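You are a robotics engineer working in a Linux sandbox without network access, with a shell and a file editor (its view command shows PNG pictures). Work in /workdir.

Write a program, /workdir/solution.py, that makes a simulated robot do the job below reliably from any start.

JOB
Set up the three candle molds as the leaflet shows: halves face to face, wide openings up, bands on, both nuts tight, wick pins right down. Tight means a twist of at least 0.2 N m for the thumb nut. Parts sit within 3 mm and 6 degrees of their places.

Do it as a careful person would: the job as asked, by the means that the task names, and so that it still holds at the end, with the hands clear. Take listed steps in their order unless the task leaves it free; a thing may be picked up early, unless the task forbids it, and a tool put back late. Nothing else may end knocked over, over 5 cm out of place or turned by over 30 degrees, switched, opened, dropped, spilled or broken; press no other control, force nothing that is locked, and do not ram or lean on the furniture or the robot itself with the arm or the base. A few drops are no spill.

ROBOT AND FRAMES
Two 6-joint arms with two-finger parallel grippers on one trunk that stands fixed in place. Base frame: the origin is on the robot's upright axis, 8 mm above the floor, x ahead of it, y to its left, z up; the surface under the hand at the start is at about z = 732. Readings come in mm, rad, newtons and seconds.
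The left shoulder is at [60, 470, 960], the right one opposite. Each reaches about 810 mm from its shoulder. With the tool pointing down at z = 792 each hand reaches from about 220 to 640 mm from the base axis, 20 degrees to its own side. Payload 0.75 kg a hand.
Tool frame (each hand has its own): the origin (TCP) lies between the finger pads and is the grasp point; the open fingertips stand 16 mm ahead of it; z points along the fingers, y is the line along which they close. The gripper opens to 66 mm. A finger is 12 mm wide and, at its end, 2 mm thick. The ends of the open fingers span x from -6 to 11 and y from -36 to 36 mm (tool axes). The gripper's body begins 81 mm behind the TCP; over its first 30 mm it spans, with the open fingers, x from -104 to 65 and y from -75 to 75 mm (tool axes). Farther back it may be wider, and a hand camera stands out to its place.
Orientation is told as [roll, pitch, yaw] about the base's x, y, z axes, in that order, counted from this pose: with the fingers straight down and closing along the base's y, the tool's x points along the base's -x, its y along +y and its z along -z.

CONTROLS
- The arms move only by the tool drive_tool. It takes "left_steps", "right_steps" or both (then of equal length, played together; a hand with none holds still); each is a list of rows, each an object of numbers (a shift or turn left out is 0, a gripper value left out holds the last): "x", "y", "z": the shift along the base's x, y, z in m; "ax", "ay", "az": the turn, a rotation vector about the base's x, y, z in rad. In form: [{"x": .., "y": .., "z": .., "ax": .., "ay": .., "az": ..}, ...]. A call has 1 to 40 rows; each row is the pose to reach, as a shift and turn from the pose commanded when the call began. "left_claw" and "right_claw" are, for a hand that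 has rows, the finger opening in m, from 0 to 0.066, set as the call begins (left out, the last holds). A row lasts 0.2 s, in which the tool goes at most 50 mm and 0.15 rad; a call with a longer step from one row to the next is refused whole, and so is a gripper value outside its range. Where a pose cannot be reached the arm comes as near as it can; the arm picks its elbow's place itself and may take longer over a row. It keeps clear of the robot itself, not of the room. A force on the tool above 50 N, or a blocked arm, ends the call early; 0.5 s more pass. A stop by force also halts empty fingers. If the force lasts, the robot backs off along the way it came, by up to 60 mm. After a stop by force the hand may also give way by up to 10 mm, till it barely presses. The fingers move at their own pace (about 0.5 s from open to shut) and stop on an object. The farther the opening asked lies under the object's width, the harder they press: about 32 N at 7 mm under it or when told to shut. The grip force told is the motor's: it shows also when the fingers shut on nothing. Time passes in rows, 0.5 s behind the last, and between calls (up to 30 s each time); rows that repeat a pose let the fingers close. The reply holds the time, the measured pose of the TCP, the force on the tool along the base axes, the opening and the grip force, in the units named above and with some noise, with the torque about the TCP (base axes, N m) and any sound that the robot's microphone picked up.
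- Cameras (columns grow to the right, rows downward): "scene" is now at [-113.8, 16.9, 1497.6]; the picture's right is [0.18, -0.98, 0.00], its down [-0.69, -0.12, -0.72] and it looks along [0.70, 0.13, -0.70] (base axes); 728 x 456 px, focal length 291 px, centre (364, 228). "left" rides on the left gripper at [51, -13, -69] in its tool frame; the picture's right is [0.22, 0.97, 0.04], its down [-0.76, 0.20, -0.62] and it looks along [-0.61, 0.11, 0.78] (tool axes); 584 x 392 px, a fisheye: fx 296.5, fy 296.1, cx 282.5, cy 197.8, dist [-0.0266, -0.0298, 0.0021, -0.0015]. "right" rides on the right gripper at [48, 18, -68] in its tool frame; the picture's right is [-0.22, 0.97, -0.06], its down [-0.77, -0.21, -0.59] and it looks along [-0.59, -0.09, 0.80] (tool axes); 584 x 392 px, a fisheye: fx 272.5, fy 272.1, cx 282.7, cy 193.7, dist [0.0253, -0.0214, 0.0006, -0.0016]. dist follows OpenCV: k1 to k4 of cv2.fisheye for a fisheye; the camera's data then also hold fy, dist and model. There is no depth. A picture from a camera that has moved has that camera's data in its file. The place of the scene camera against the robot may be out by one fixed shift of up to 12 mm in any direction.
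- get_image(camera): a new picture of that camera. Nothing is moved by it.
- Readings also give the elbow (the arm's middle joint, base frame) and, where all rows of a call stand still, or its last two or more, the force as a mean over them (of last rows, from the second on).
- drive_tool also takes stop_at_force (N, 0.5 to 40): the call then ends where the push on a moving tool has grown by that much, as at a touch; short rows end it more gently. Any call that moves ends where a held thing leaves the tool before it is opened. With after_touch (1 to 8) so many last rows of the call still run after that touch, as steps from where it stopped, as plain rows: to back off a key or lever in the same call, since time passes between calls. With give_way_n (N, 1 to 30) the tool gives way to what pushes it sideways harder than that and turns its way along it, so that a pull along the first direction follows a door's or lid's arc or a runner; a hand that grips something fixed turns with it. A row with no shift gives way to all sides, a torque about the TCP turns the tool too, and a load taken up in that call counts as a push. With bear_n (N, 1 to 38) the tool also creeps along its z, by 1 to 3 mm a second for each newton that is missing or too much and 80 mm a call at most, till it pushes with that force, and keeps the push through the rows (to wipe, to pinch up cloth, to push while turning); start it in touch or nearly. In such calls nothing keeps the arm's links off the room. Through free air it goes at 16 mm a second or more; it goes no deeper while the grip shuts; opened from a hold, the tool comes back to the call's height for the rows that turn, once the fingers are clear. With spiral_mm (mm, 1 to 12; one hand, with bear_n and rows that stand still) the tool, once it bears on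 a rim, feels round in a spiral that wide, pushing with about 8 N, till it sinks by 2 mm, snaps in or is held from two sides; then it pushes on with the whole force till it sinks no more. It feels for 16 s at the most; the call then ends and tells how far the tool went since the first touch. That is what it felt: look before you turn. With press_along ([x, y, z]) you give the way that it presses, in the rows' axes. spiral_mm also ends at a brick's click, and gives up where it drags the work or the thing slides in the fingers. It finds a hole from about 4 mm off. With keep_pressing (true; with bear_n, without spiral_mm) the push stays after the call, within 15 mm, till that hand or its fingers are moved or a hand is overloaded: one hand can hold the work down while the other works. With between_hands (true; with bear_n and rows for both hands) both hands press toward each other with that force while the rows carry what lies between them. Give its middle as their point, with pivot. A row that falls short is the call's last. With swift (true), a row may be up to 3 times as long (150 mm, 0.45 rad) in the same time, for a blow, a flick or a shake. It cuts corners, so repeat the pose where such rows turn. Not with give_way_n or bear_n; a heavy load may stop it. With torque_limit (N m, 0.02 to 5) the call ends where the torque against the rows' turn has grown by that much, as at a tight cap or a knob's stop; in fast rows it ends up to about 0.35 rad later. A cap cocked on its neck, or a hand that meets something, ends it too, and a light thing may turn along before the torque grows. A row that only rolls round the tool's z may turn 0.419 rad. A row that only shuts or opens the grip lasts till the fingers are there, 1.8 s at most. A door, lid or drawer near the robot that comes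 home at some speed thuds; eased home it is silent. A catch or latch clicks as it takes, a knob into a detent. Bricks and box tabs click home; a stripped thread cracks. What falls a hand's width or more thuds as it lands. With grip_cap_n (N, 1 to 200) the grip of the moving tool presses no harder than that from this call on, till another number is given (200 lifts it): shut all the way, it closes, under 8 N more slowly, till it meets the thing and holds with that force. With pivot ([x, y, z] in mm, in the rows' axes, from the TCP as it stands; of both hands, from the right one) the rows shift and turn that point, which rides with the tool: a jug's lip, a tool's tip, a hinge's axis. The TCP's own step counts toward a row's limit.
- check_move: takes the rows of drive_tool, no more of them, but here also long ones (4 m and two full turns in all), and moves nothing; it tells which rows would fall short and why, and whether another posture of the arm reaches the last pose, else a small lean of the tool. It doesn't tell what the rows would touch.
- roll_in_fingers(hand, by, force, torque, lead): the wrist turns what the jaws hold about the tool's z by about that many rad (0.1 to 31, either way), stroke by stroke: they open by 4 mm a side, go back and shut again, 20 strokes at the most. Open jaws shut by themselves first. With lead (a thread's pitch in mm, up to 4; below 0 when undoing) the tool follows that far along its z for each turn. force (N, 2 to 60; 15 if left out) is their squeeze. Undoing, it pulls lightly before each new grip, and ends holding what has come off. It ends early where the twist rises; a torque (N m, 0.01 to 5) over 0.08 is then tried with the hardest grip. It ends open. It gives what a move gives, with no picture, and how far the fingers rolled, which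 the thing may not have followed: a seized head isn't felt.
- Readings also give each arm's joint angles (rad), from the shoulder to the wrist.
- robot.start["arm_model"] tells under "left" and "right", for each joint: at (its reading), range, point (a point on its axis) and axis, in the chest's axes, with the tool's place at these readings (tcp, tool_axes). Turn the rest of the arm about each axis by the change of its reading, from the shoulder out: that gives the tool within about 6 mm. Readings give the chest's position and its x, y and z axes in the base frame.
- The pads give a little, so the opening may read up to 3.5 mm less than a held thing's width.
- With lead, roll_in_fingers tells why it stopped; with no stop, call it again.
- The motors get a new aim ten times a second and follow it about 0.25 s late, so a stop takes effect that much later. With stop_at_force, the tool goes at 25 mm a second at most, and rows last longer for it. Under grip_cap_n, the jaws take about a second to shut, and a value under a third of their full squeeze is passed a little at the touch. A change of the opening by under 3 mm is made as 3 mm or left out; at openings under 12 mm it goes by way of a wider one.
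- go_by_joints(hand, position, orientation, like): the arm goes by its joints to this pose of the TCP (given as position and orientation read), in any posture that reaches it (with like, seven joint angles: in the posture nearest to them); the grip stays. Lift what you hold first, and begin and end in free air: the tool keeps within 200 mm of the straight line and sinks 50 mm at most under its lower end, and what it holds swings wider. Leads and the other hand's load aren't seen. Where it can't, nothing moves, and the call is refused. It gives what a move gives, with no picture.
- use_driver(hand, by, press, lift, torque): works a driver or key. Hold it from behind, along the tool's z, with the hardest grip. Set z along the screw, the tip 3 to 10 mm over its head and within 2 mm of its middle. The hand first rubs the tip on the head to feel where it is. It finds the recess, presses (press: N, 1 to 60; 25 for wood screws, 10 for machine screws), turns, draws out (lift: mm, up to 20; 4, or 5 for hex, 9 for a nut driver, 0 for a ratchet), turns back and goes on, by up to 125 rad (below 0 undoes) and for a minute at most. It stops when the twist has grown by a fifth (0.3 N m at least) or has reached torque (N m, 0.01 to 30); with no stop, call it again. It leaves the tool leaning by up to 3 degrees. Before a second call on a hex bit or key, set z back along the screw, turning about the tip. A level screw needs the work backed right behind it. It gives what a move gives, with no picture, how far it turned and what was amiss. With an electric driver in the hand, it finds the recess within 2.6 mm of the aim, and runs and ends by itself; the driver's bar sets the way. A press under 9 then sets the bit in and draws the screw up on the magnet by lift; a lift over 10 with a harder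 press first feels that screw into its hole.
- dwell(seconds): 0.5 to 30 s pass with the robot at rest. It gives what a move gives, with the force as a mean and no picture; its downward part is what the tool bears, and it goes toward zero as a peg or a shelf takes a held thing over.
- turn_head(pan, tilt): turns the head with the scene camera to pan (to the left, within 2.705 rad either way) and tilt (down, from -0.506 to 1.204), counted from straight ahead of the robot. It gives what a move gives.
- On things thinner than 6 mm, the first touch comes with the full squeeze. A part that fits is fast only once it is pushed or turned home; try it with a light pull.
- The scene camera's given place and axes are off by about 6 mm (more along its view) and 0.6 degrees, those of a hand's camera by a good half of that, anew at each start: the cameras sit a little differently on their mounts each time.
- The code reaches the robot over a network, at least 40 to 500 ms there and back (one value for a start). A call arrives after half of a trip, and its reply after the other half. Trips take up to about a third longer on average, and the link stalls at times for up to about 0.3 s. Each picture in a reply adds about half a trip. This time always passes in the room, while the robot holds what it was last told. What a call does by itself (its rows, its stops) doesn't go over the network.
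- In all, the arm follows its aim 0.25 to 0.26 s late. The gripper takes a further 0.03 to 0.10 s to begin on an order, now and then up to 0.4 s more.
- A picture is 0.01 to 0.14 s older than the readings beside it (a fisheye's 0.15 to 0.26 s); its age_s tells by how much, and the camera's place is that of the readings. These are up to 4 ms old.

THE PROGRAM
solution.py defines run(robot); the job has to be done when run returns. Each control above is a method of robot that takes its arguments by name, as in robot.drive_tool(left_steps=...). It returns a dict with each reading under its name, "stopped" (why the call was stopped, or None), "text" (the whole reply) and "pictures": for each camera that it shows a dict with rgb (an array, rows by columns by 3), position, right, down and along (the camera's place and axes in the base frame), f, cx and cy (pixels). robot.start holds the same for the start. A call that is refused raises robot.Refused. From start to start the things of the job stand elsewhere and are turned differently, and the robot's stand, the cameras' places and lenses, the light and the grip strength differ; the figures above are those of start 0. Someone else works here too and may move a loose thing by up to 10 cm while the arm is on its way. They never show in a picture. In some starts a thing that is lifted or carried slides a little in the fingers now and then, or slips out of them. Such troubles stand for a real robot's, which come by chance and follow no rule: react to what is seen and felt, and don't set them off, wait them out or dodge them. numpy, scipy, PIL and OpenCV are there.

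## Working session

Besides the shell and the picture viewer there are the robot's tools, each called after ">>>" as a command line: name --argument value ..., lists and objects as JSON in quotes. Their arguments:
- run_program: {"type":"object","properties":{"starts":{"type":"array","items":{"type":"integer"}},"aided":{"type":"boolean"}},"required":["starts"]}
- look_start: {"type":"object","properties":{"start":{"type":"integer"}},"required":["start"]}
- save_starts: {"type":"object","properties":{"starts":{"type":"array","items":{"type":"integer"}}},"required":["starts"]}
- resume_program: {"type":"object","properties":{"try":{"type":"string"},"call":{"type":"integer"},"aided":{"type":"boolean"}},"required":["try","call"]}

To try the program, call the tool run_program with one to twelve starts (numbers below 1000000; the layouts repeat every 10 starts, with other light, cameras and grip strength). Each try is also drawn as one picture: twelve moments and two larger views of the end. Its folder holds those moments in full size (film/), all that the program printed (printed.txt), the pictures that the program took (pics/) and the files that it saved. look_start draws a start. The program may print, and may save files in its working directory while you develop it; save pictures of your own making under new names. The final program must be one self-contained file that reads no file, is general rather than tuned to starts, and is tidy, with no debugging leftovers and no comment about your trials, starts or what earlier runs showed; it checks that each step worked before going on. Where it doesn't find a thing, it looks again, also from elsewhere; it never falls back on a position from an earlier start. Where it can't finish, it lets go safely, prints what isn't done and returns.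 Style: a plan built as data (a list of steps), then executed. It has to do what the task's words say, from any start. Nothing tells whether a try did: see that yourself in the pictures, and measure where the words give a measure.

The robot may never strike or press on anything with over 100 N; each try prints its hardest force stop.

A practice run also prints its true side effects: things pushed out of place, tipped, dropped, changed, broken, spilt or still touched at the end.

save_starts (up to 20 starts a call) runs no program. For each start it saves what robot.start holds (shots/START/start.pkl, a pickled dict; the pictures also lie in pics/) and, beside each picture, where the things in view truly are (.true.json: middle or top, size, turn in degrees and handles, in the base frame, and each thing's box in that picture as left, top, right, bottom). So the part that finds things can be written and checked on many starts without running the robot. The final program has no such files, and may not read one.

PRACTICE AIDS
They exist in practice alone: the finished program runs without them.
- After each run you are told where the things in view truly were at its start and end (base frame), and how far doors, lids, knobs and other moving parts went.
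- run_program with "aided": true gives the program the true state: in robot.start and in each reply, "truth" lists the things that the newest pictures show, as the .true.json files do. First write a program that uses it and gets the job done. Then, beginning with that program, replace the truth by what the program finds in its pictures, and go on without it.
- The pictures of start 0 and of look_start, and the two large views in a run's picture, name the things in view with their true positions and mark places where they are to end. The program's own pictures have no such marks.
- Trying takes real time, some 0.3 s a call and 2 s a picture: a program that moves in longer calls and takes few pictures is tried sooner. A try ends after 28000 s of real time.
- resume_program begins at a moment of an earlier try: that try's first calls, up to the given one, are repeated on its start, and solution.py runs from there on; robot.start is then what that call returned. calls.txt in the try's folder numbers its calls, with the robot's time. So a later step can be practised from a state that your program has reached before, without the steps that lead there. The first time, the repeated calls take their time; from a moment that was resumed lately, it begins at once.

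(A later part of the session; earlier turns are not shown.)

>>> run_program --starts '[31,39,40,41,42,43,44,45,47,48]' --aided true

```text
start 31: the program ran to its end; ended at 1945 s after 814 calls; force stops 0; side effects: none; picture: runs/030_start31/film.png
truly, at the start (base frame, mm): mold base middle [636.0, 99.0, 805.0], turned -91.0 degrees; mold half middle [696.0, 346.0, 775.0], turned 50.0 degrees; mold half middle [421.0, 347.0, 775.0], turned -164.0 degrees; mold half middle [440.0, 438.0, 775.0], turned 122.0 degrees; mold half middle [604.0, 499.0, 783.0], turned -88.0 degrees; mold half middle [471.0, 579.0, 775.0], turned 158.0 degrees; mold half middle [722.0, 479.0, 775.0], turned 131.0 degrees; mold band middle [504.0, -142.0, 745.0], turned -165.0 degrees; wick pin middle [604.0, -153.0, 807.0], turned -85.0 degrees; mold band middle [547.0, -227.0, 745.0], turned 73.0 degrees; wick pin middle [609.0, -213.0, 807.0], turned -85.0 degrees; mold band middle [571.0, -333.0, 744.0], turned -164.0 degrees; wick pin middle [615.0, -273.0, 807.0], turned -85.0 degrees; pouring plate middle [479.0, 130.0, 755.0], turned 70.0 degrees; pin bridge middle [420.0, 158.0, 750.0], turned 63.0 degrees; thumb nut middle [406.0, -108.0, 737.0], turned -180.0 degrees
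truly, at the end (base frame, mm): mold base middle [270.0, 12.0, 805.0], turned -93.0 degrees; mold half middle [262.0, 97.0, 783.0], turned 87.0 degrees; mold half middle [281.0, 12.0, 783.0], turned -93.0 degrees; mold half middle [285.0, 97.0, 783.0], turned -92.0 degrees; mold half middle [259.0, 13.0, 783.0], turned 87.0 degrees; mold half middle [277.0, -73.0, 783.0], turned -93.0 degrees; mold half middle [255.0, -72.0, 783.0], turned 87.0 degrees; mold band middle [270.0, 13.0, 811.0], turned -93.0 degrees; wick pin middle [266.0, -73.0, 809.0], turned -66.0 degrees; mold band middle [266.0, -72.0, 812.0], turned -93.0 degrees; wick pin middle [273.0, 98.0, 809.0], turned 43.0 degrees; mold band middle [273.0, 97.0, 811.0], turned -92.0 degrees; wick pin middle [269.0, 12.0, 809.0], turned -45.0 degrees; pouring plate middle [269.0, 12.0, 833.0], turned 87.0 degrees; pin bridge middle [270.0, 12.0, 850.0], turned -92.0 degrees; thumb nut middle [276.0, 148.0, 869.0], turned 121.0 degrees
The molds are set up.

start 39: the program ran to its end; ended at 4014 s after 1655 calls; force stops 0; side effects: none; picture: runs/030_start39/film.png
truly, at the start (base frame, mm): mold base middle [578.0, 53.0, 816.0], turned -91.0 degrees; mold half middle [791.0, 422.0, 788.0], turned -16.0 degrees; mold half middle [365.0, 325.0, 788.0], turned 56.0 degrees; mold half middle [438.0, 277.0, 788.0], turned -133.0 degrees; mold half middle [776.0, 251.0, 788.0], turned -57.0 degrees; mold half middle [669.0, 67.0, 788.0], turned 64.0 degrees; mold half middle [325.0, 171.0, 788.0], turned -139.0 degrees; mold band middle [476.0, -219.0, 758.0], turned -62.0 degrees; wick pin middle [585.0, -227.0, 819.0], turned -81.0 degrees; mold band middle [534.0, -296.0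, 758.0], turned -167.0 degrees; wick pin middle [594.0, -286.0, 819.0], turned -81.0 degrees; mold band middle [533.0, -414.0, 756.0], turned 126.0 degrees; wick pin middle [603.0, -345.0, 819.0], turned -81.0 degrees; pouring plate middle [482.0, 22.0, 768.0], turned -86.0 degrees; pin bridge middle [392.0, 42.0, 763.0], turned 98.0 degrees; thumb nut middle [311.0, -101.0, 750.0], turned 0.0 degrees
truly, at the end (base frame, mm): mold base middle [255.0, 16.0, 816.0], turned -88.0 degrees; mold half middle [241.0, 99.0, 795.0], turned 92.0 degrees; mold half middle [267.0, 16.0, 795.0], turned -88.0 degrees; mold half middle [270.0, -67.0, 795.0], turned -88.0 degrees; mold half middle [248.0, -68.0, 795.0], turned 92.0 degrees; mold half middle [245.0, 15.0, 795.0], turned 92.0 degrees; mold half middle [263.0, 100.0, 795.0], turned -88.0 degrees; mold band middle [252.0, 99.0, 823.0], turned 93.0 degrees; wick pin middle [255.0, 15.0, 821.0], turned -18.0 degrees; mold band middle [259.0, -68.0, 823.0], turned 92.0 degrees; wick pin middle [251.0, 99.0, 821.0], turned 81.0 degrees; mold band middle [255.0, 16.0, 823.0], turned 92.0 degrees; wick pin middle [258.0, -68.0, 821.0], turned 39.0 degrees; pouring plate middle [255.0, 16.0, 844.0], turned -88.0 degrees; pin bridge middle [255.0, 16.0, 861.0], turned -88.0 degrees; thumb nut middle [260.0, -118.0, 880.0], turned 120.0 degrees
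The molds are set up.

start 40: the program ran to its end; ended at 3189 s after 1217 calls; force stops 0; side effects: mould nut1 was turned back after it was tightened; picture: runs/030_start40/film.png
truly, at the start (base frame, mm): mold base middle [582.0, 75.0, 803.0], turned -92.0 degrees; mold half middle [728.0, 307.0, 775.0], turned -81.0 degrees; mold half middle [488.0, 536.0, 775.0], turned 11.0 degrees; mold half middle [490.0, 269.0, 775.0], turned -49.0 degrees; mold half middle [728.0, 394.0, 775.0], turned -105.0 degrees; mold half middle [416.0, 403.0, 775.0], turned -94.0 degrees; mold half middle [429.0, 338.0, 775.0], turned -24.0 degrees; mold band middle [528.0, -135.0, 747.0], turned 62.0 degrees; wick pin middle [608.0, -167.0, 806.0], turned -91.0 degrees; mold band middle [529.0, -225.0, 747.0], turned -69.0 degrees; wick pin middle [631.0, -218.0, 806.0], turned -80.0 degrees; mold band middle [500.0, -392.0, 739.0], turned 105.0 degrees; wick pin middle [640.0, -274.0, 806.0], turned -100.0 degrees; pouring plate middle [440.0, 36.0, 757.0], turned 85.0 degrees; pin bridge middle [372.0, 61.0, 752.0], turned 84.0 degrees; thumb nut middle [424.0, -155.0, 739.0], turned 19.0 degrees
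truly, at the end (base frame, mm): mold base middle [295.0, 76.0, 803.0], turned -81.0 degrees; mold half middle [297.0, -6.0, 783.0], turned 99.0 degrees; mold half middle [318.0, -3.0, 783.0], turned -81.0 degrees; mold half middle [293.0, 158.0, 783.0], turned -82.0 degrees; mold half middle [284.0, 75.0, 783.0], turned 99.0 degrees; mold half middle [272.0, 154.0, 783.0], turned 98.0 degrees; mold half middle [306.0, 78.0, 783.0], turned -81.0 degrees; mold band middle [307.0, -4.0, 810.0], turned -81.0 degrees; wick pin middle [608.0, -167.0, 806.0], turned -91.0 degrees; mold band middle [283.0, 157.0, 810.0], turned 99.0 degrees; wick pin middle [631.0, -218.0, 806.0], turned -80.0 degrees; mold band middle [295.0, 77.0, 810.0], turned -81.0 degrees; wick pin middle [640.0, -274.0, 806.0], turned -100.0 degrees; pouring plate middle [295.0, 76.0, 831.0], turned -81.0 degrees; pin bridge middle [295.0, 77.0, 848.0], turned -81.0 degrees; thumb nut middle [315.0, -52.0, 869.0], turned 109.0 degrees
Not done: bring the right nut onto the bridge; tighten the left nut; tighten the right nut; check that the lef

start 41: the program ran to its end; ended at 2071 s after 830 calls; force stops 0; side effects: none; picture: runs/030_start41/film.png
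truly, at the start (base frame, mm): mold base middle [636.0, 99.0, 805.0], turned -91.0 degrees; mold half middle [696.0, 346.0, 775.0], turned 50.0 degrees; mold half middle [421.0, 347.0, 775.0], turned -164.0 degrees; mold half middle [440.0, 438.0, 775.0], turned 122.0 degrees; mold half middle [604.0, 499.0, 783.0], turned -88.0 degrees; mold half middle [471.0, 579.0, 775.0], turned 158.0 degrees; mold half middle [722.0, 479.0, 775.0], turned 131.0 degrees; mold band middle [504.0, -142.0, 745.0], turned -165.0 degrees; wick pin middle [604.0, -153.0, 807.0], turned -85.0 degrees; mold band middle [547.0, -227.0, 745.0], turned 73.0 degrees; wick pin middle [609.0, -213.0, 807.0], turned -85.0 degrees; mold band middle [571.0, -333.0, 744.0], turned -164.0 degrees; wick pin middle [615.0, -273.0, 807.0], turned -85.0 degrees; pouring plate middle [479.0, 130.0, 755.0], turned 70.0 degrees; pin bridge middle [420.0, 158.0, 750.0], turned 63.0 degrees; thumb nut middle [406.0, -108.0, 737.0], turned -180.0 degrees
truly, at the end (base frame, mm): mold base middle [269.0, 14.0, 805.0], turned -91.0 degrees; mold half middle [260.0, 100.0, 783.0], turned 89.0 degrees; mold half middle [282.0, 100.0, 783.0], turned -91.0 degrees; mold half middle [281.0, 14.0, 783.0], turned -91.0 degrees; mold half middle [259.0, 15.0, 783.0], turned 89.0 degrees; mold half middle [280.0, -71.0, 783.0], turned -91.0 degrees; mold half middle [258.0, -71.0, 783.0], turned 89.0 degrees; mold band middle [270.0, 15.0, 811.0], turned -91.0 degrees; wick pin middle [269.0, -71.0, 809.0], turned -69.0 degrees; mold band middle [269.0, -70.0, 811.0], turned -91.0 degrees; wick pin middle [270.0, 99.0, 809.0], turned 61.0 degrees; mold band middle [271.0, 100.0, 811.0], turned -91.0 degrees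; wick pin middle [269.0, 15.0, 809.0], turned -40.0 degrees; pouring plate middle [270.0, 13.0, 832.0], turned -91.0 degrees; pin bridge middle [269.0, 14.0, 850.0], turned -91.0 degrees; thumb nut middle [271.0, 149.0, 870.0], turned 132.0 degrees
The molds are set up.

start 42: the program ran to its end; ended at 2176 s after 713 calls; force stops 0; side effects: mould half5 is still touched; picture: runs/030_start42/film.png
truly, at the start (base frame, mm): mold base middle [549.0, -9.0, 814.0], turned -86.0 degrees; mold half middle [262.0, 206.0, 784.0], turned 0.0 degrees; mold half middle [416.0, 225.0, 784.0], turned 128.0 degrees; mold half middle [429.0, 415.0, 784.0], turned -92.0 degrees; mold half middle [719.0, 194.0, 784.0], turned 141.0 degrees; mold half middle [709.0, 273.0, 784.0], turned -76.0 degrees; mold half middle [281.0, 93.0, 784.0], turned -101.0 degrees; mold band middle [523.0, -273.0, 754.0], turned 32.0 degrees; wick pin middle [595.0, -290.0, 817.0], turned -88.0 degrees; mold band middle [526.0, -359.0, 754.0], turned 78.0 degrees; wick pin middle [597.0, -352.0, 817.0], turned -88.0 degrees; mold band middle [495.0, -447.0, 754.0], turned 122.0 degrees; wick pin middle [598.0, -413.0, 817.0], turned -88.0 degrees; pouring plate middle [456.0, 26.0, 764.0], turned 105.0 degrees; pin bridge middle [364.0, -127.0, 757.0], turned -100.0 degrees; thumb nut middle [477.0, -305.0, 754.0], turned 95.0 degrees
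truly, at the end (base frame, mm): mold base middle [264.0, 12.0, 814.0], turned -90.0 degrees; mold half middle [275.0, -76.0, 793.0], turned -90.0 degrees; mold half middle [276.0, 99.0, 793.0], turned -90.0 degrees; mold half middle [253.0, 99.0, 793.0], turned 90.0 degrees; mold half middle [253.0, -76.0, 793.0], turned 90.0 degrees; mold half middle [197.0, 6.0, 784.0], turned 90.0 degrees; mold half middle [256.0, 12.0, 793.0], turned -90.0 degrees; mold band middle [264.0, 12.0, 780.0], turned -91.0 degrees; wick pin middle [595.0, -290.0, 817.0], turned -88.0 degrees; mold band middle [255.0, 12.0, 766.0], turned -94.0 degrees; wick pin middle [597.0, -352.0, 817.0], turned -88.0 degrees; mold band middle [265.0, 100.0, 821.0], turned 90.0 degrees; wick pin middle [599.0, -413.0, 817.0], turned -88.0 degrees; pouring plate middle [456.0, 26.0, 764.0], turned 105.0 degrees; pin bridge middle [370.0, -424.0, 752.0], turned -45.0 degrees; thumb nut middle [477.0, -305.0, 754.0], turned 95.0 degrees
Not done: slide the middle band on; slide the right band on; lay the pouring plate over the studs; set the pin

start 43: the program ran to its end; ended at 2555 s after 1054 calls; force stops 0; side effects: none; picture: runs/030_start43/film.png
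truly, at the start (base frame, mm): mold base middle [568.0, 20.0, 815.0], turned -86.0 degrees; mold half middle [741.0, 288.0, 786.0], turned 16.0 degrees; mold half middle [677.0, 63.0, 786.0], turned 120.0 degrees; mold half middle [460.0, 380.0, 786.0], turned 176.0 degrees; mold half middle [712.0, 343.0, 786.0], turned -170.0 degrees; mold half middle [575.0, 493.0, 786.0], turned 16.0 degrees; mold half middle [430.0, 272.0, 786.0], turned -22.0 degrees; mold band middle [517.0, -232.0, 755.0], turned 42.0 degrees; wick pin middle [590.0, -243.0, 818.0], turned -83.0 degrees; mold band middle [515.0, -309.0, 755.0], turned -159.0 degrees; wick pin middle [598.0, -304.0, 818.0], turned -83.0 degrees; mold band middle [487.0, -425.0, 753.0], turned -168.0 degrees; wick pin middle [606.0, -364.0, 818.0], turned -83.0 degrees; pouring plate middle [490.0, -15.0, 765.0], turned -82.0 degrees; pin bridge middle [327.0, 113.0, 753.0], turned 80.0 degrees; thumb nut middle [481.0, -257.0, 755.0], turned 123.0 degrees
truly, at the end (base frame, mm): mold base middle [265.0, 13.0, 815.0], turned -91.0 degrees; mold half middle [252.0, -72.0, 794.0], turned 89.0 degrees; mold half middle [254.0, 14.0, 794.0], turned 89.0 degrees; mold half middle [276.0, 14.0, 794.0], turned -91.0 degrees; mold half middle [255.0, 100.0, 794.0], turned 89.0 degrees; mold half middle [275.0, -73.0, 794.0], turned -91.0 degrees; mold half middle [278.0, 99.0, 794.0], turned -91.0 degrees; mold band middle [264.0, -73.0, 822.0], turned -91.0 degrees; wick pin middle [264.0, -73.0, 820.0], turned 18.0 degrees; mold band middle [266.0, 14.0, 822.0], turned 89.0 degrees; wick pin middle [267.0, 100.0, 820.0], turned 58.0 degrees; mold band middle [267.0, 100.0, 822.0], turned 89.0 degrees;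 wick pin middle [266.0, 14.0, 820.0], turned 37.0 degrees; pouring plate middle [264.0, 13.0, 843.0], turned -91.0 degrees; pin bridge middle [265.0, 13.0, 861.0], turned 89.0 degrees; thumb nut middle [262.0, -124.0, 881.0], turned -21.0 degrees
The molds are set up.

start 44: the program ran to its end; ended at 4245 s after 1749 calls; force stops 0; side effects: none; picture: runs/030_start44/film.png
truly, at the start (base frame, mm): mold base middle [533.0, 200.0, 810.0], turned -84.0 degrees; mold half middle [330.0, 487.0, 781.0], turned -77.0 degrees; mold half middle [635.0, 492.0, 781.0], turned -51.0 degrees; mold half middle [432.0, 429.0, 789.0], turned -100.0 degrees; mold half middle [308.0, 334.0, 781.0], turned -77.0 degrees; mold half middle [663.0, 615.0, 781.0], turned -116.0 degrees; mold half middle [591.0, 268.0, 781.0], turned 100.0 degrees; mold band middle [556.0, -18.0, 751.0], turned -133.0 degrees; wick pin middle [607.0, -23.0, 813.0], turned -86.0 degrees; mold band middle [532.0, -82.0, 751.0], turned 164.0 degrees; wick pin middle [611.0, -83.0, 813.0], turned -86.0 degrees; mold band middle [612.0, -276.0, 743.0], turned 31.0 degrees; wick pin middle [615.0, -143.0, 813.0], turned -86.0 degrees; pouring plate middle [417.0, 182.0, 761.0], turned -105.0 degrees; pin bridge middle [296.0, 60.0, 749.0], turned -71.0 degrees; thumb nut middle [409.0, -32.0, 743.0], turned -7.0 degrees
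truly, at the end (base frame, mm): mold base middle [260.0, 14.0, 810.0], turned -92.0 degrees; mold half middle [251.0, 99.0, 789.0], turned 88.0 degrees; mold half middle [247.0, -69.0, 789.0], turned 89.0 degrees; mold half middle [269.0, -70.0, 789.0], turned -91.0 degrees; mold half middle [274.0, 98.0, 789.0], turned -91.0 degrees; mold half middle [249.0, 15.0, 789.0], turned 88.0 degrees; mold half middle [271.0, 15.0, 789.0], turned -92.0 degrees; mold band middle [259.0, -69.0, 817.0], turned -92.0 degrees; wick pin middle [258.0, -70.0, 815.0], turned -112.0 degrees; mold band middle [261.0, 15.0, 817.0], turned -92.0 degrees; wick pin middle [262.0, 99.0, 814.0], turned -10.0 degrees; mold band middle [263.0, 99.0, 817.0], turned 89.0 degrees; wick pin middle [261.0, 15.0, 814.0], turned 10.0 degrees; pouring plate middle [260.0, 15.0, 837.0], turned 89.0 degrees; pin bridge middle [260.0, 15.0, 854.0], turned -91.0 degrees; thumb nut middle [256.0, -120.0, 874.0], turned -162.0 degrees
The molds are set up.

start 45: the program ran to its end; ended at 2400 s after 1014 calls; force stops 0; side effects: none; picture: runs/030_start45/film.png
truly, at the start (base frame, mm): mold base middle [546.0, 66.0, 805.0], turned -93.0 degrees; mold half middle [325.0, 393.0, 778.0], turned -158.0 degrees; mold half middle [449.0, 591.0, 778.0], turned -2.0 degrees; mold half middle [359.0, 243.0, 778.0], turned -175.0 degrees; mold half middle [566.0, 446.0, 785.0], turned -61.0 degrees; mold half middle [639.0, 79.0, 778.0], turned -146.0 degrees; mold half middle [433.0, 278.0, 778.0], turned 176.0 degrees; mold band middle [538.0, -162.0, 749.0], turned 104.0 degrees; wick pin middle [590.0, -187.0, 807.0], turned -94.0 degrees; mold band middle [534.0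, -257.0, 749.0], turned 76.0 degrees; wick pin middle [585.0, -243.0, 807.0], turned -94.0 degrees; mold band middle [577.0, -358.0, 747.0], turned 112.0 degrees; wick pin middle [581.0, -299.0, 807.0], turned -94.0 degrees; pouring plate middle [462.0, 55.0, 761.0], turned -91.0 degrees; pin bridge middle [317.0, 20.0, 748.0], turned -85.0 degrees; thumb nut middle [427.0, -181.0, 742.0], turned -109.0 degrees
truly, at the end (base frame, mm): mold base middle [259.0, 17.0, 805.0], turned -91.0 degrees; mold half middle [250.0, 97.0, 785.0], turned 89.0 degrees; mold half middle [269.0, -62.0, 785.0], turned -91.0 degrees; mold half middle [249.0, 18.0, 785.0], turned 89.0 degrees; mold half middle [270.0, 17.0, 785.0], turned -91.0 degrees; mold half middle [248.0, -62.0, 785.0], turned 89.0 degrees; mold half middle [271.0, 97.0, 785.0], turned -91.0 degrees; mold band middle [258.0, -61.0, 811.0], turned -91.0 degrees; wick pin middle [259.0, 18.0, 809.0], turned 45.0 degrees; mold band middle [260.0, 18.0, 811.0], turned -91.0 degrees; wick pin middle [260.0, 97.0, 809.0], turned 70.0 degrees; mold band middle [261.0, 98.0, 811.0], turned 89.0 degrees; wick pin middle [259.0, -63.0, 809.0], turned -71.0 degrees; pouring plate middle [260.0, 17.0, 831.0], turned 89.0 degrees; pin bridge middle [260.0, 17.0, 847.0], turned 89.0 degrees; thumb nut middle [261.0, 143.0, 865.0], turned 71.0 degrees
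The molds are set up.

start 47: the program ran to its end; ended at 2621 s after 1052 calls; force stops 0; side effects: none; picture: runs/030_start47/film.png
truly, at the start (base frame, mm): mold base middle [592.0, 153.0, 827.0], turned -101.0 degrees; mold half middle [703.0, 459.0, 796.0], turned 76.0 degrees; mold half middle [341.0, 423.0, 796.0], turned -3.0 degrees; mold half middle [295.0, 128.0, 796.0], turned -135.0 degrees; mold half middle [633.0, 543.0, 804.0], turned -94.0 degrees; mold half middle [780.0, 437.0, 796.0], turned 80.0 degrees; mold half middle [431.0, 398.0, 796.0], turned 142.0 degrees; mold band middle [532.0, -97.0, 763.0], turned 43.0 degrees; wick pin middle [612.0, -89.0, 830.0], turned -75.0 degrees; mold band middle [558.0, -170.0, 763.0], turned 94.0 degrees; wick pin middle [628.0, -151.0, 830.0], turned -75.0 degrees; mold band middle [525.0, -319.0, 760.0], turned 20.0 degrees; wick pin middle [645.0, -213.0, 830.0], turned -75.0 degrees; pouring plate middle [472.0, 160.0, 773.0], turned 92.0 degrees; pin bridge middle [400.0, 128.0, 768.0], turned 100.0 degrees; thumb nut middle [484.0, -149.0, 763.0], turned 142.0 degrees
truly, at the end (base frame, mm): mold base middle [257.0, 17.0, 827.0], turned -91.0 degrees; mold half middle [247.0, 109.0, 804.0], turned 88.0 degrees; mold half middle [267.0, -74.0, 804.0], turned -91.0 degrees; mold half middle [243.0, -74.0, 804.0], turned 89.0 degrees; mold half middle [269.0, 17.0, 804.0], turned -91.0 degrees; mold half middle [245.0, 18.0, 804.0], turned 89.0 degrees; mold half middle [271.0, 108.0, 804.0], turned -91.0 degrees; mold band middle [256.0, 18.0, 834.0], turned 89.0 degrees; wick pin middle [255.0, -74.0, 832.0], turned -107.0 degrees; mold band middle [255.0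, -74.0, 834.0], turned 89.0 degrees; wick pin middle [256.0, 17.0, 832.0], turned -66.0 degrees; mold band middle [260.0, 109.0, 834.0], turned 89.0 degrees; wick pin middle [257.0, 107.0, 832.0], turned 19.0 degrees; pouring plate middle [256.0, 16.0, 857.0], turned -91.0 degrees; pin bridge middle [256.0, 16.0, 875.0], turned -91.0 degrees; thumb nut middle [253.0, -128.0, 897.0], turned 105.0 degrees
The molds are set up.

start 48: the program ran to its end; ended at 2874 s after 1013 calls; force stops 0; side effects: none; picture: runs/030_start48/film.png
truly, at the start (base frame, mm): mold base middle [635.0, 86.0, 822.0], turned 90.0 degrees; mold half middle [613.0, 574.0, 792.0], turned 164.0 degrees; mold half middle [768.0, 416.0, 792.0], turned -89.0 degrees; mold half middle [414.0, 198.0, 792.0], turned -94.0 degrees; mold half middle [681.0, 377.0, 792.0], turned -103.0 degrees; mold half middle [410.0, 309.0, 792.0], turned -110.0 degrees; mold half middle [400.0, 374.0, 792.0], turned 167.0 degrees; mold band middle [575.0, -164.0, 761.0], turned 147.0 degrees; wick pin middle [672.0, -176.0, 825.0], turned -91.0 degrees; mold band middle [610.0, -258.0, 761.0], turned 95.0 degrees; wick pin middle [672.0, -238.0, 825.0], turned -91.0 degrees; mold band middle [561.0, -346.0, 761.0], turned 94.0 degrees; wick pin middle [671.0, -300.0, 825.0], turned -91.0 degrees; pouring plate middle [485.0, 83.0, 771.0], turned -83.0 degrees; pin bridge middle [364.0, -50.0, 759.0], turned -86.0 degrees; thumb nut middle [550.0, -216.0, 761.0], turned -112.0 degrees
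truly, at the end (base frame, mm): mold base middle [265.0, 10.0, 822.0], turned 89.0 degrees; mold half middle [254.0, 98.0, 800.0], turned 89.0 degrees; mold half middle [253.0, -78.0, 800.0], turned 90.0 degrees; mold half middle [276.0, -78.0, 800.0], turned -91.0 degrees; mold half middle [276.0, 9.0, 800.0], turned -91.0 degrees; mold half middle [254.0, 9.0, 800.0], turned 89.0 degrees; mold half middle [277.0, 98.0, 800.0], turned -91.0 degrees; mold band middle [265.0, 10.0, 829.0], turned -90.0 degrees; wick pin middle [265.0, 11.0, 827.0], turned -12.0 degrees; mold band middle [264.0, -77.0, 829.0], turned -91.0 degrees; wick pin middle [266.0, 98.0, 827.0], turned 11.0 degrees; mold band middle [266.0, 99.0, 829.0], turned -91.0 degrees; wick pin middle [263.0, -78.0, 827.0], turned -50.0 degrees; pouring plate middle [264.0, 9.0, 851.0], turned 90.0 degrees; pin bridge middle [265.0, 10.0, 868.0], turned 90.0 degrees; thumb nut middle [263.0, -130.0, 889.0], turned 158.0 degrees
The molds are set up.
```

```bash
cd /workdir && grep -c . /tmp/plan.txt; grep FAIL /tmp/plan.txt | sed 's/cpu.*FAIL/FAIL/'; for d in runs/030_*; do echo "## $d"; awk '/=====/ && $4!="holding"{s=$4} /SETBACK/{$2=""; $3=""; printf "[%s] %s; ", s, $0}' $d/trace.txt | sed 's/  */ /g; s/the //g' | cut -c1-900; echo; done; awk '/===== 15 /{p=1} p' runs/030_start40/trace.txt | grep -v "look\|sink" | cut -d' ' -f1,3- | cut -c1-90 | head -90
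```

```text
30
## runs/030_start31

## runs/030_start39
[1] 54 nut isn't where it was; [13] 482 nut isn't where it was; [21] 1138 pin doesn't go in; [21] 1500 pin doesn't go in; 

## runs/030_start40
[16] 624 a move ended early: stopped in row 11 (right hand): held thing left tool; commanded pose is now measured one; [16] 638 a move ended early: stopped in row 19 (right hand): held thing left tool; commanded pose is now measured one; [16] 653 a move ended early: stopped in row 26 (right hand): held thing left tool; commanded pose is now measured one; [16] 667 a move ended early: stopped in row 17 (right hand): held thing left tool; commanded pose is now measured one; [16] 681 a move ended early: stopped in row 15 (right hand): held thing left tool; commanded pose is now measured one; [16] 695 a move ended early: stopped in row 12 (right hand): held thing left tool; commanded pose is now measured one; [16] 709 a move ended early: stopped in row 16 (right hand): held thing left tool; commanded pose is now measured one; [16] 723 a move ended early: stopped in row 16 (right hand): held t

## runs/030_start41
[10] 341 band doesn't sit right; 

## runs/030_start42
[9] 433 band doesn't sit right; [9] 481 band doesn't sit right; [9] 500 band isn't where it was; [9] 542 band doesn't sit right; [9] 570 band can't be reached; [9] 592 band can't be reached; [9] 612 band can't be reached; [9] 634 band can't be reached; [9] 656 band can't be reached; [9] 676 band can't be reached; [9] 695 band can't be reached; [9] 713 band can't be reached; 

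## runs/030_start43
[6] 266 half has slipped out; [7] 329 something is in fingers' way; [7] 369 half has slipped out; [12] 577 bridge has slipped out; [22] 963 pin isn't where it was; 

## runs/030_start44
[1] 39 something is in fingers' way; [13] 452 something is in fingers' way; [13] 469 something is in fingers' way; [21] 783 pin isn't where it was; [21] 794 pin isn't where it was; [22] 1273 pin doesn't go in; [22] 1639 pin doesn't go in; 

## runs/030_start45
[1] 54 nut isn't where it was; [15] 533 nut isn't where it was; [22] 866 something is in fingers' way; 

## runs/030_start47
[6] 233 half has slipped out; [15] 622 nut has slipped out; [15] 641 nut isn't where it was; 

## runs/030_start48
[1] 109 base is too heavy this far out; 

549 ===== 15 set the right nut on its stud cpu 142
551   turns nut 0.99 by 0 lead 0.33 up 1.00
551 pick nut [422.0 -158.7 737.2] right rating 1.00 lean 0.00 width 26.85 camera below
557   width 24.00 of 26.85
558 ===== holding cpu 144
561   doubt 0.85 [0.2 1.0] at [-3.0 0.1 20.6]
564   doubt 0.83 [0.2 1.0] at [-2.3 0.4 20.0]
567   doubt 0.51 [-1.0 0.0] at [-2.1 0.4 20.1]
570   settled [0.7 -0.2 11.1] attempt 1
576   settled [-0.6 -0.4 11.0] attempt 2
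578   home [1.4 1.1 -2.8]
581   sits nut [1.3 0.5 -3.3] [-0.0 -0.3 -0.6]
581 ===== 16 run the right nut down cpu 147
584   nut 5.48 base [264.9 14.3] -89.54
588   turned 5.195 lag 0.004 twist -0.01 open 26.2
590   nut 4.12 base [265.3 14.3] -89.54
594   turned 5.192 lag 0.007 twist 0.03 open 24.6
596   nut 2.92 base [265.6 14.4] -89.48
600   turned 5.190 lag 0.009 twist 0.03 open 26.2
602   nut 1.60 base [265.1 13.7] -89.71
606   turned 5.192 lag 0.006 twist 0.04 open 24.3
608   nut 0.87 base [263.8 12.5] -90.35
612   turned 2.836 lag 0.009 twist 0.08 open 25.9
614   nut 1.93 base [262.6 13.7] -90.12
618   turned 5.173 lag 0.029 twist 0.24 open 25.1
620   nut 0.79 base [262.8 13.9] -90.36
624 TEXT stopped in row 11 (right hand): the held thing left the tool; the commanded pose 
624 SETBACK a move ended early: stopped in row 11 (right hand): the held thing left the to
632 ===== 16 run the right nut down cpu 149
634   nut 2.22 base [262.2 25.6] -90.88
638 TEXT stopped in row 19 (right hand): the held thing left the tool; the commanded pose 
638 SETBACK a move ended early: stopped in row 19 (right hand): the held thing left the to
646 ===== 16 run the right nut down cpu 151
648   nut 2.83 base [267.9 41.0] -89.13
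653 TEXT stopped in row 26 (right hand): the held thing left the tool; the commanded pose 
653 SETBACK a move ended early: stopped in row 26 (right hand): the held thing left the to
661 ===== 16 run the right nut down cpu 152
663   nut 3.18 base [261.2 32.5] -93.41
667 TEXT stopped in row 17 (right hand): the held thing left the tool; the commanded pose 
667 SETBACK a move ended early: stopped in row 17 (right hand): the held thing left the to
675 ===== 16 run the right nut down cpu 153
677   nut 3.46 base [265.1 46.4] -92.56
681 TEXT stopped in row 15 (right hand): the held thing left the tool; the commanded pose 
681 SETBACK a move ended early: stopped in row 15 (right hand): the held thing left the to
689 ===== 16 run the right nut down cpu 155
691   nut 3.70 base [267.9 60.0] -91.78
695 TEXT stopped in row 12 (right hand): the held thing left the tool; the commanded pose 
695 SETBACK a move ended early: stopped in row 12 (right hand): the held thing left the to
703 ===== 16 run the right nut down cpu 156
705   nut 3.88 base [268.5 65.8] -91.78
709 TEXT stopped in row 16 (right hand): the held thing left the tool; the commanded pose 
709 SETBACK a move ended early: stopped in row 16 (right hand): the held thing left the to
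717 ===== 16 run the right nut down cpu 157
719   nut 4.05 base [272.3 81.6] -90.63
723 TEXT stopped in row 16 (right hand): the held thing left the tool; the commanded pose 
723 SETBACK a move ended early: stopped in row 16 (right hand): the held thing left the to
731 ===== 16 run the right nut down cpu 159
733   nut 4.18 base [276.6 95.1] -89.11
737 TEXT stopped in row 23 (right hand): the held thing left the tool; the commanded pose 
737 SETBACK a move ended early: stopped in row 23 (right hand): the held thing left the to
745 ===== 16 run the right nut down cpu 160
747   nut 4.15 base [283.1 105.9] -86.67
752 TEXT stopped in row 19 (right hand): the held thing left the tool; the commanded pose 
752 SETBACK a move ended early: stopped in row 19 (right hand): the held thing left the to
760 ===== 16 run the right nut down cpu 164
762   nut 4.19 base [282.0 104.5] -88.64
766   turned 5.196 lag 0.009 twist 0.01 open 0.0
768   nut 3.17 base [281.8 101.8] -88.76
770   settle miss 8.86 attempt 0 [-4.1 -4.3 -2.7 -6.0 4.2 4.3]
775   turned 5.197 lag 0.008 twist -0.03 open 0.0
777   nut 2.14 base [281.9 101.8] -88.79
779   settle miss 5.74 attempt 0 [-2.0 -0.2 1.9 -2.6 1.4 5.1]
780   settle miss 3.32 attempt 1 [-0.6 1.3 2.7 -1.9 3.2 4.7]
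784   turned 5.199 lag 0.004 twist -0.02 open 0.0
786   nut 1.10 base [281.9 101.8] -88.79
793   turned 4.026 lag 0.001 twist 0.02 open 0.0
795   nut 0.30 base [281.9 101.8] -88.79
796 ===== 17 bring the right nut onto the bridge cpu 167
798   nut 0.30 base [281.9 101.8] -88.79
800   settle miss 3.18 attempt 0 [4.9 0.5 0.6 -3.4 -3.1 4.9]
803   turned 0.040 lag 0.002 twist -0.04 open 0.0
804   turned 0.057 lag 0.005 twist 0.05 open 0.0
805   turned 0.096 lag -0.000 twist -0.01 open 0.0
806   turned 0.131 lag 0.004 twist -0.01 open 0.0
807   turned 0.197 lag 0.009 twist 0.04 open 0.0
808   turned 0.258 lag 0.001 twist 0.00 open 0.0
809   turned 0.248 lag 0.003 twist -0.01 open 0.0
810   turned 0.248 lag 0.005 twist -0.01 open 0.0
811   turned 0.251 lag 0.004 twist -0.01 open 0.0
812   turned 0.253 lag 0.001 twist -0.02 open 0.0
```

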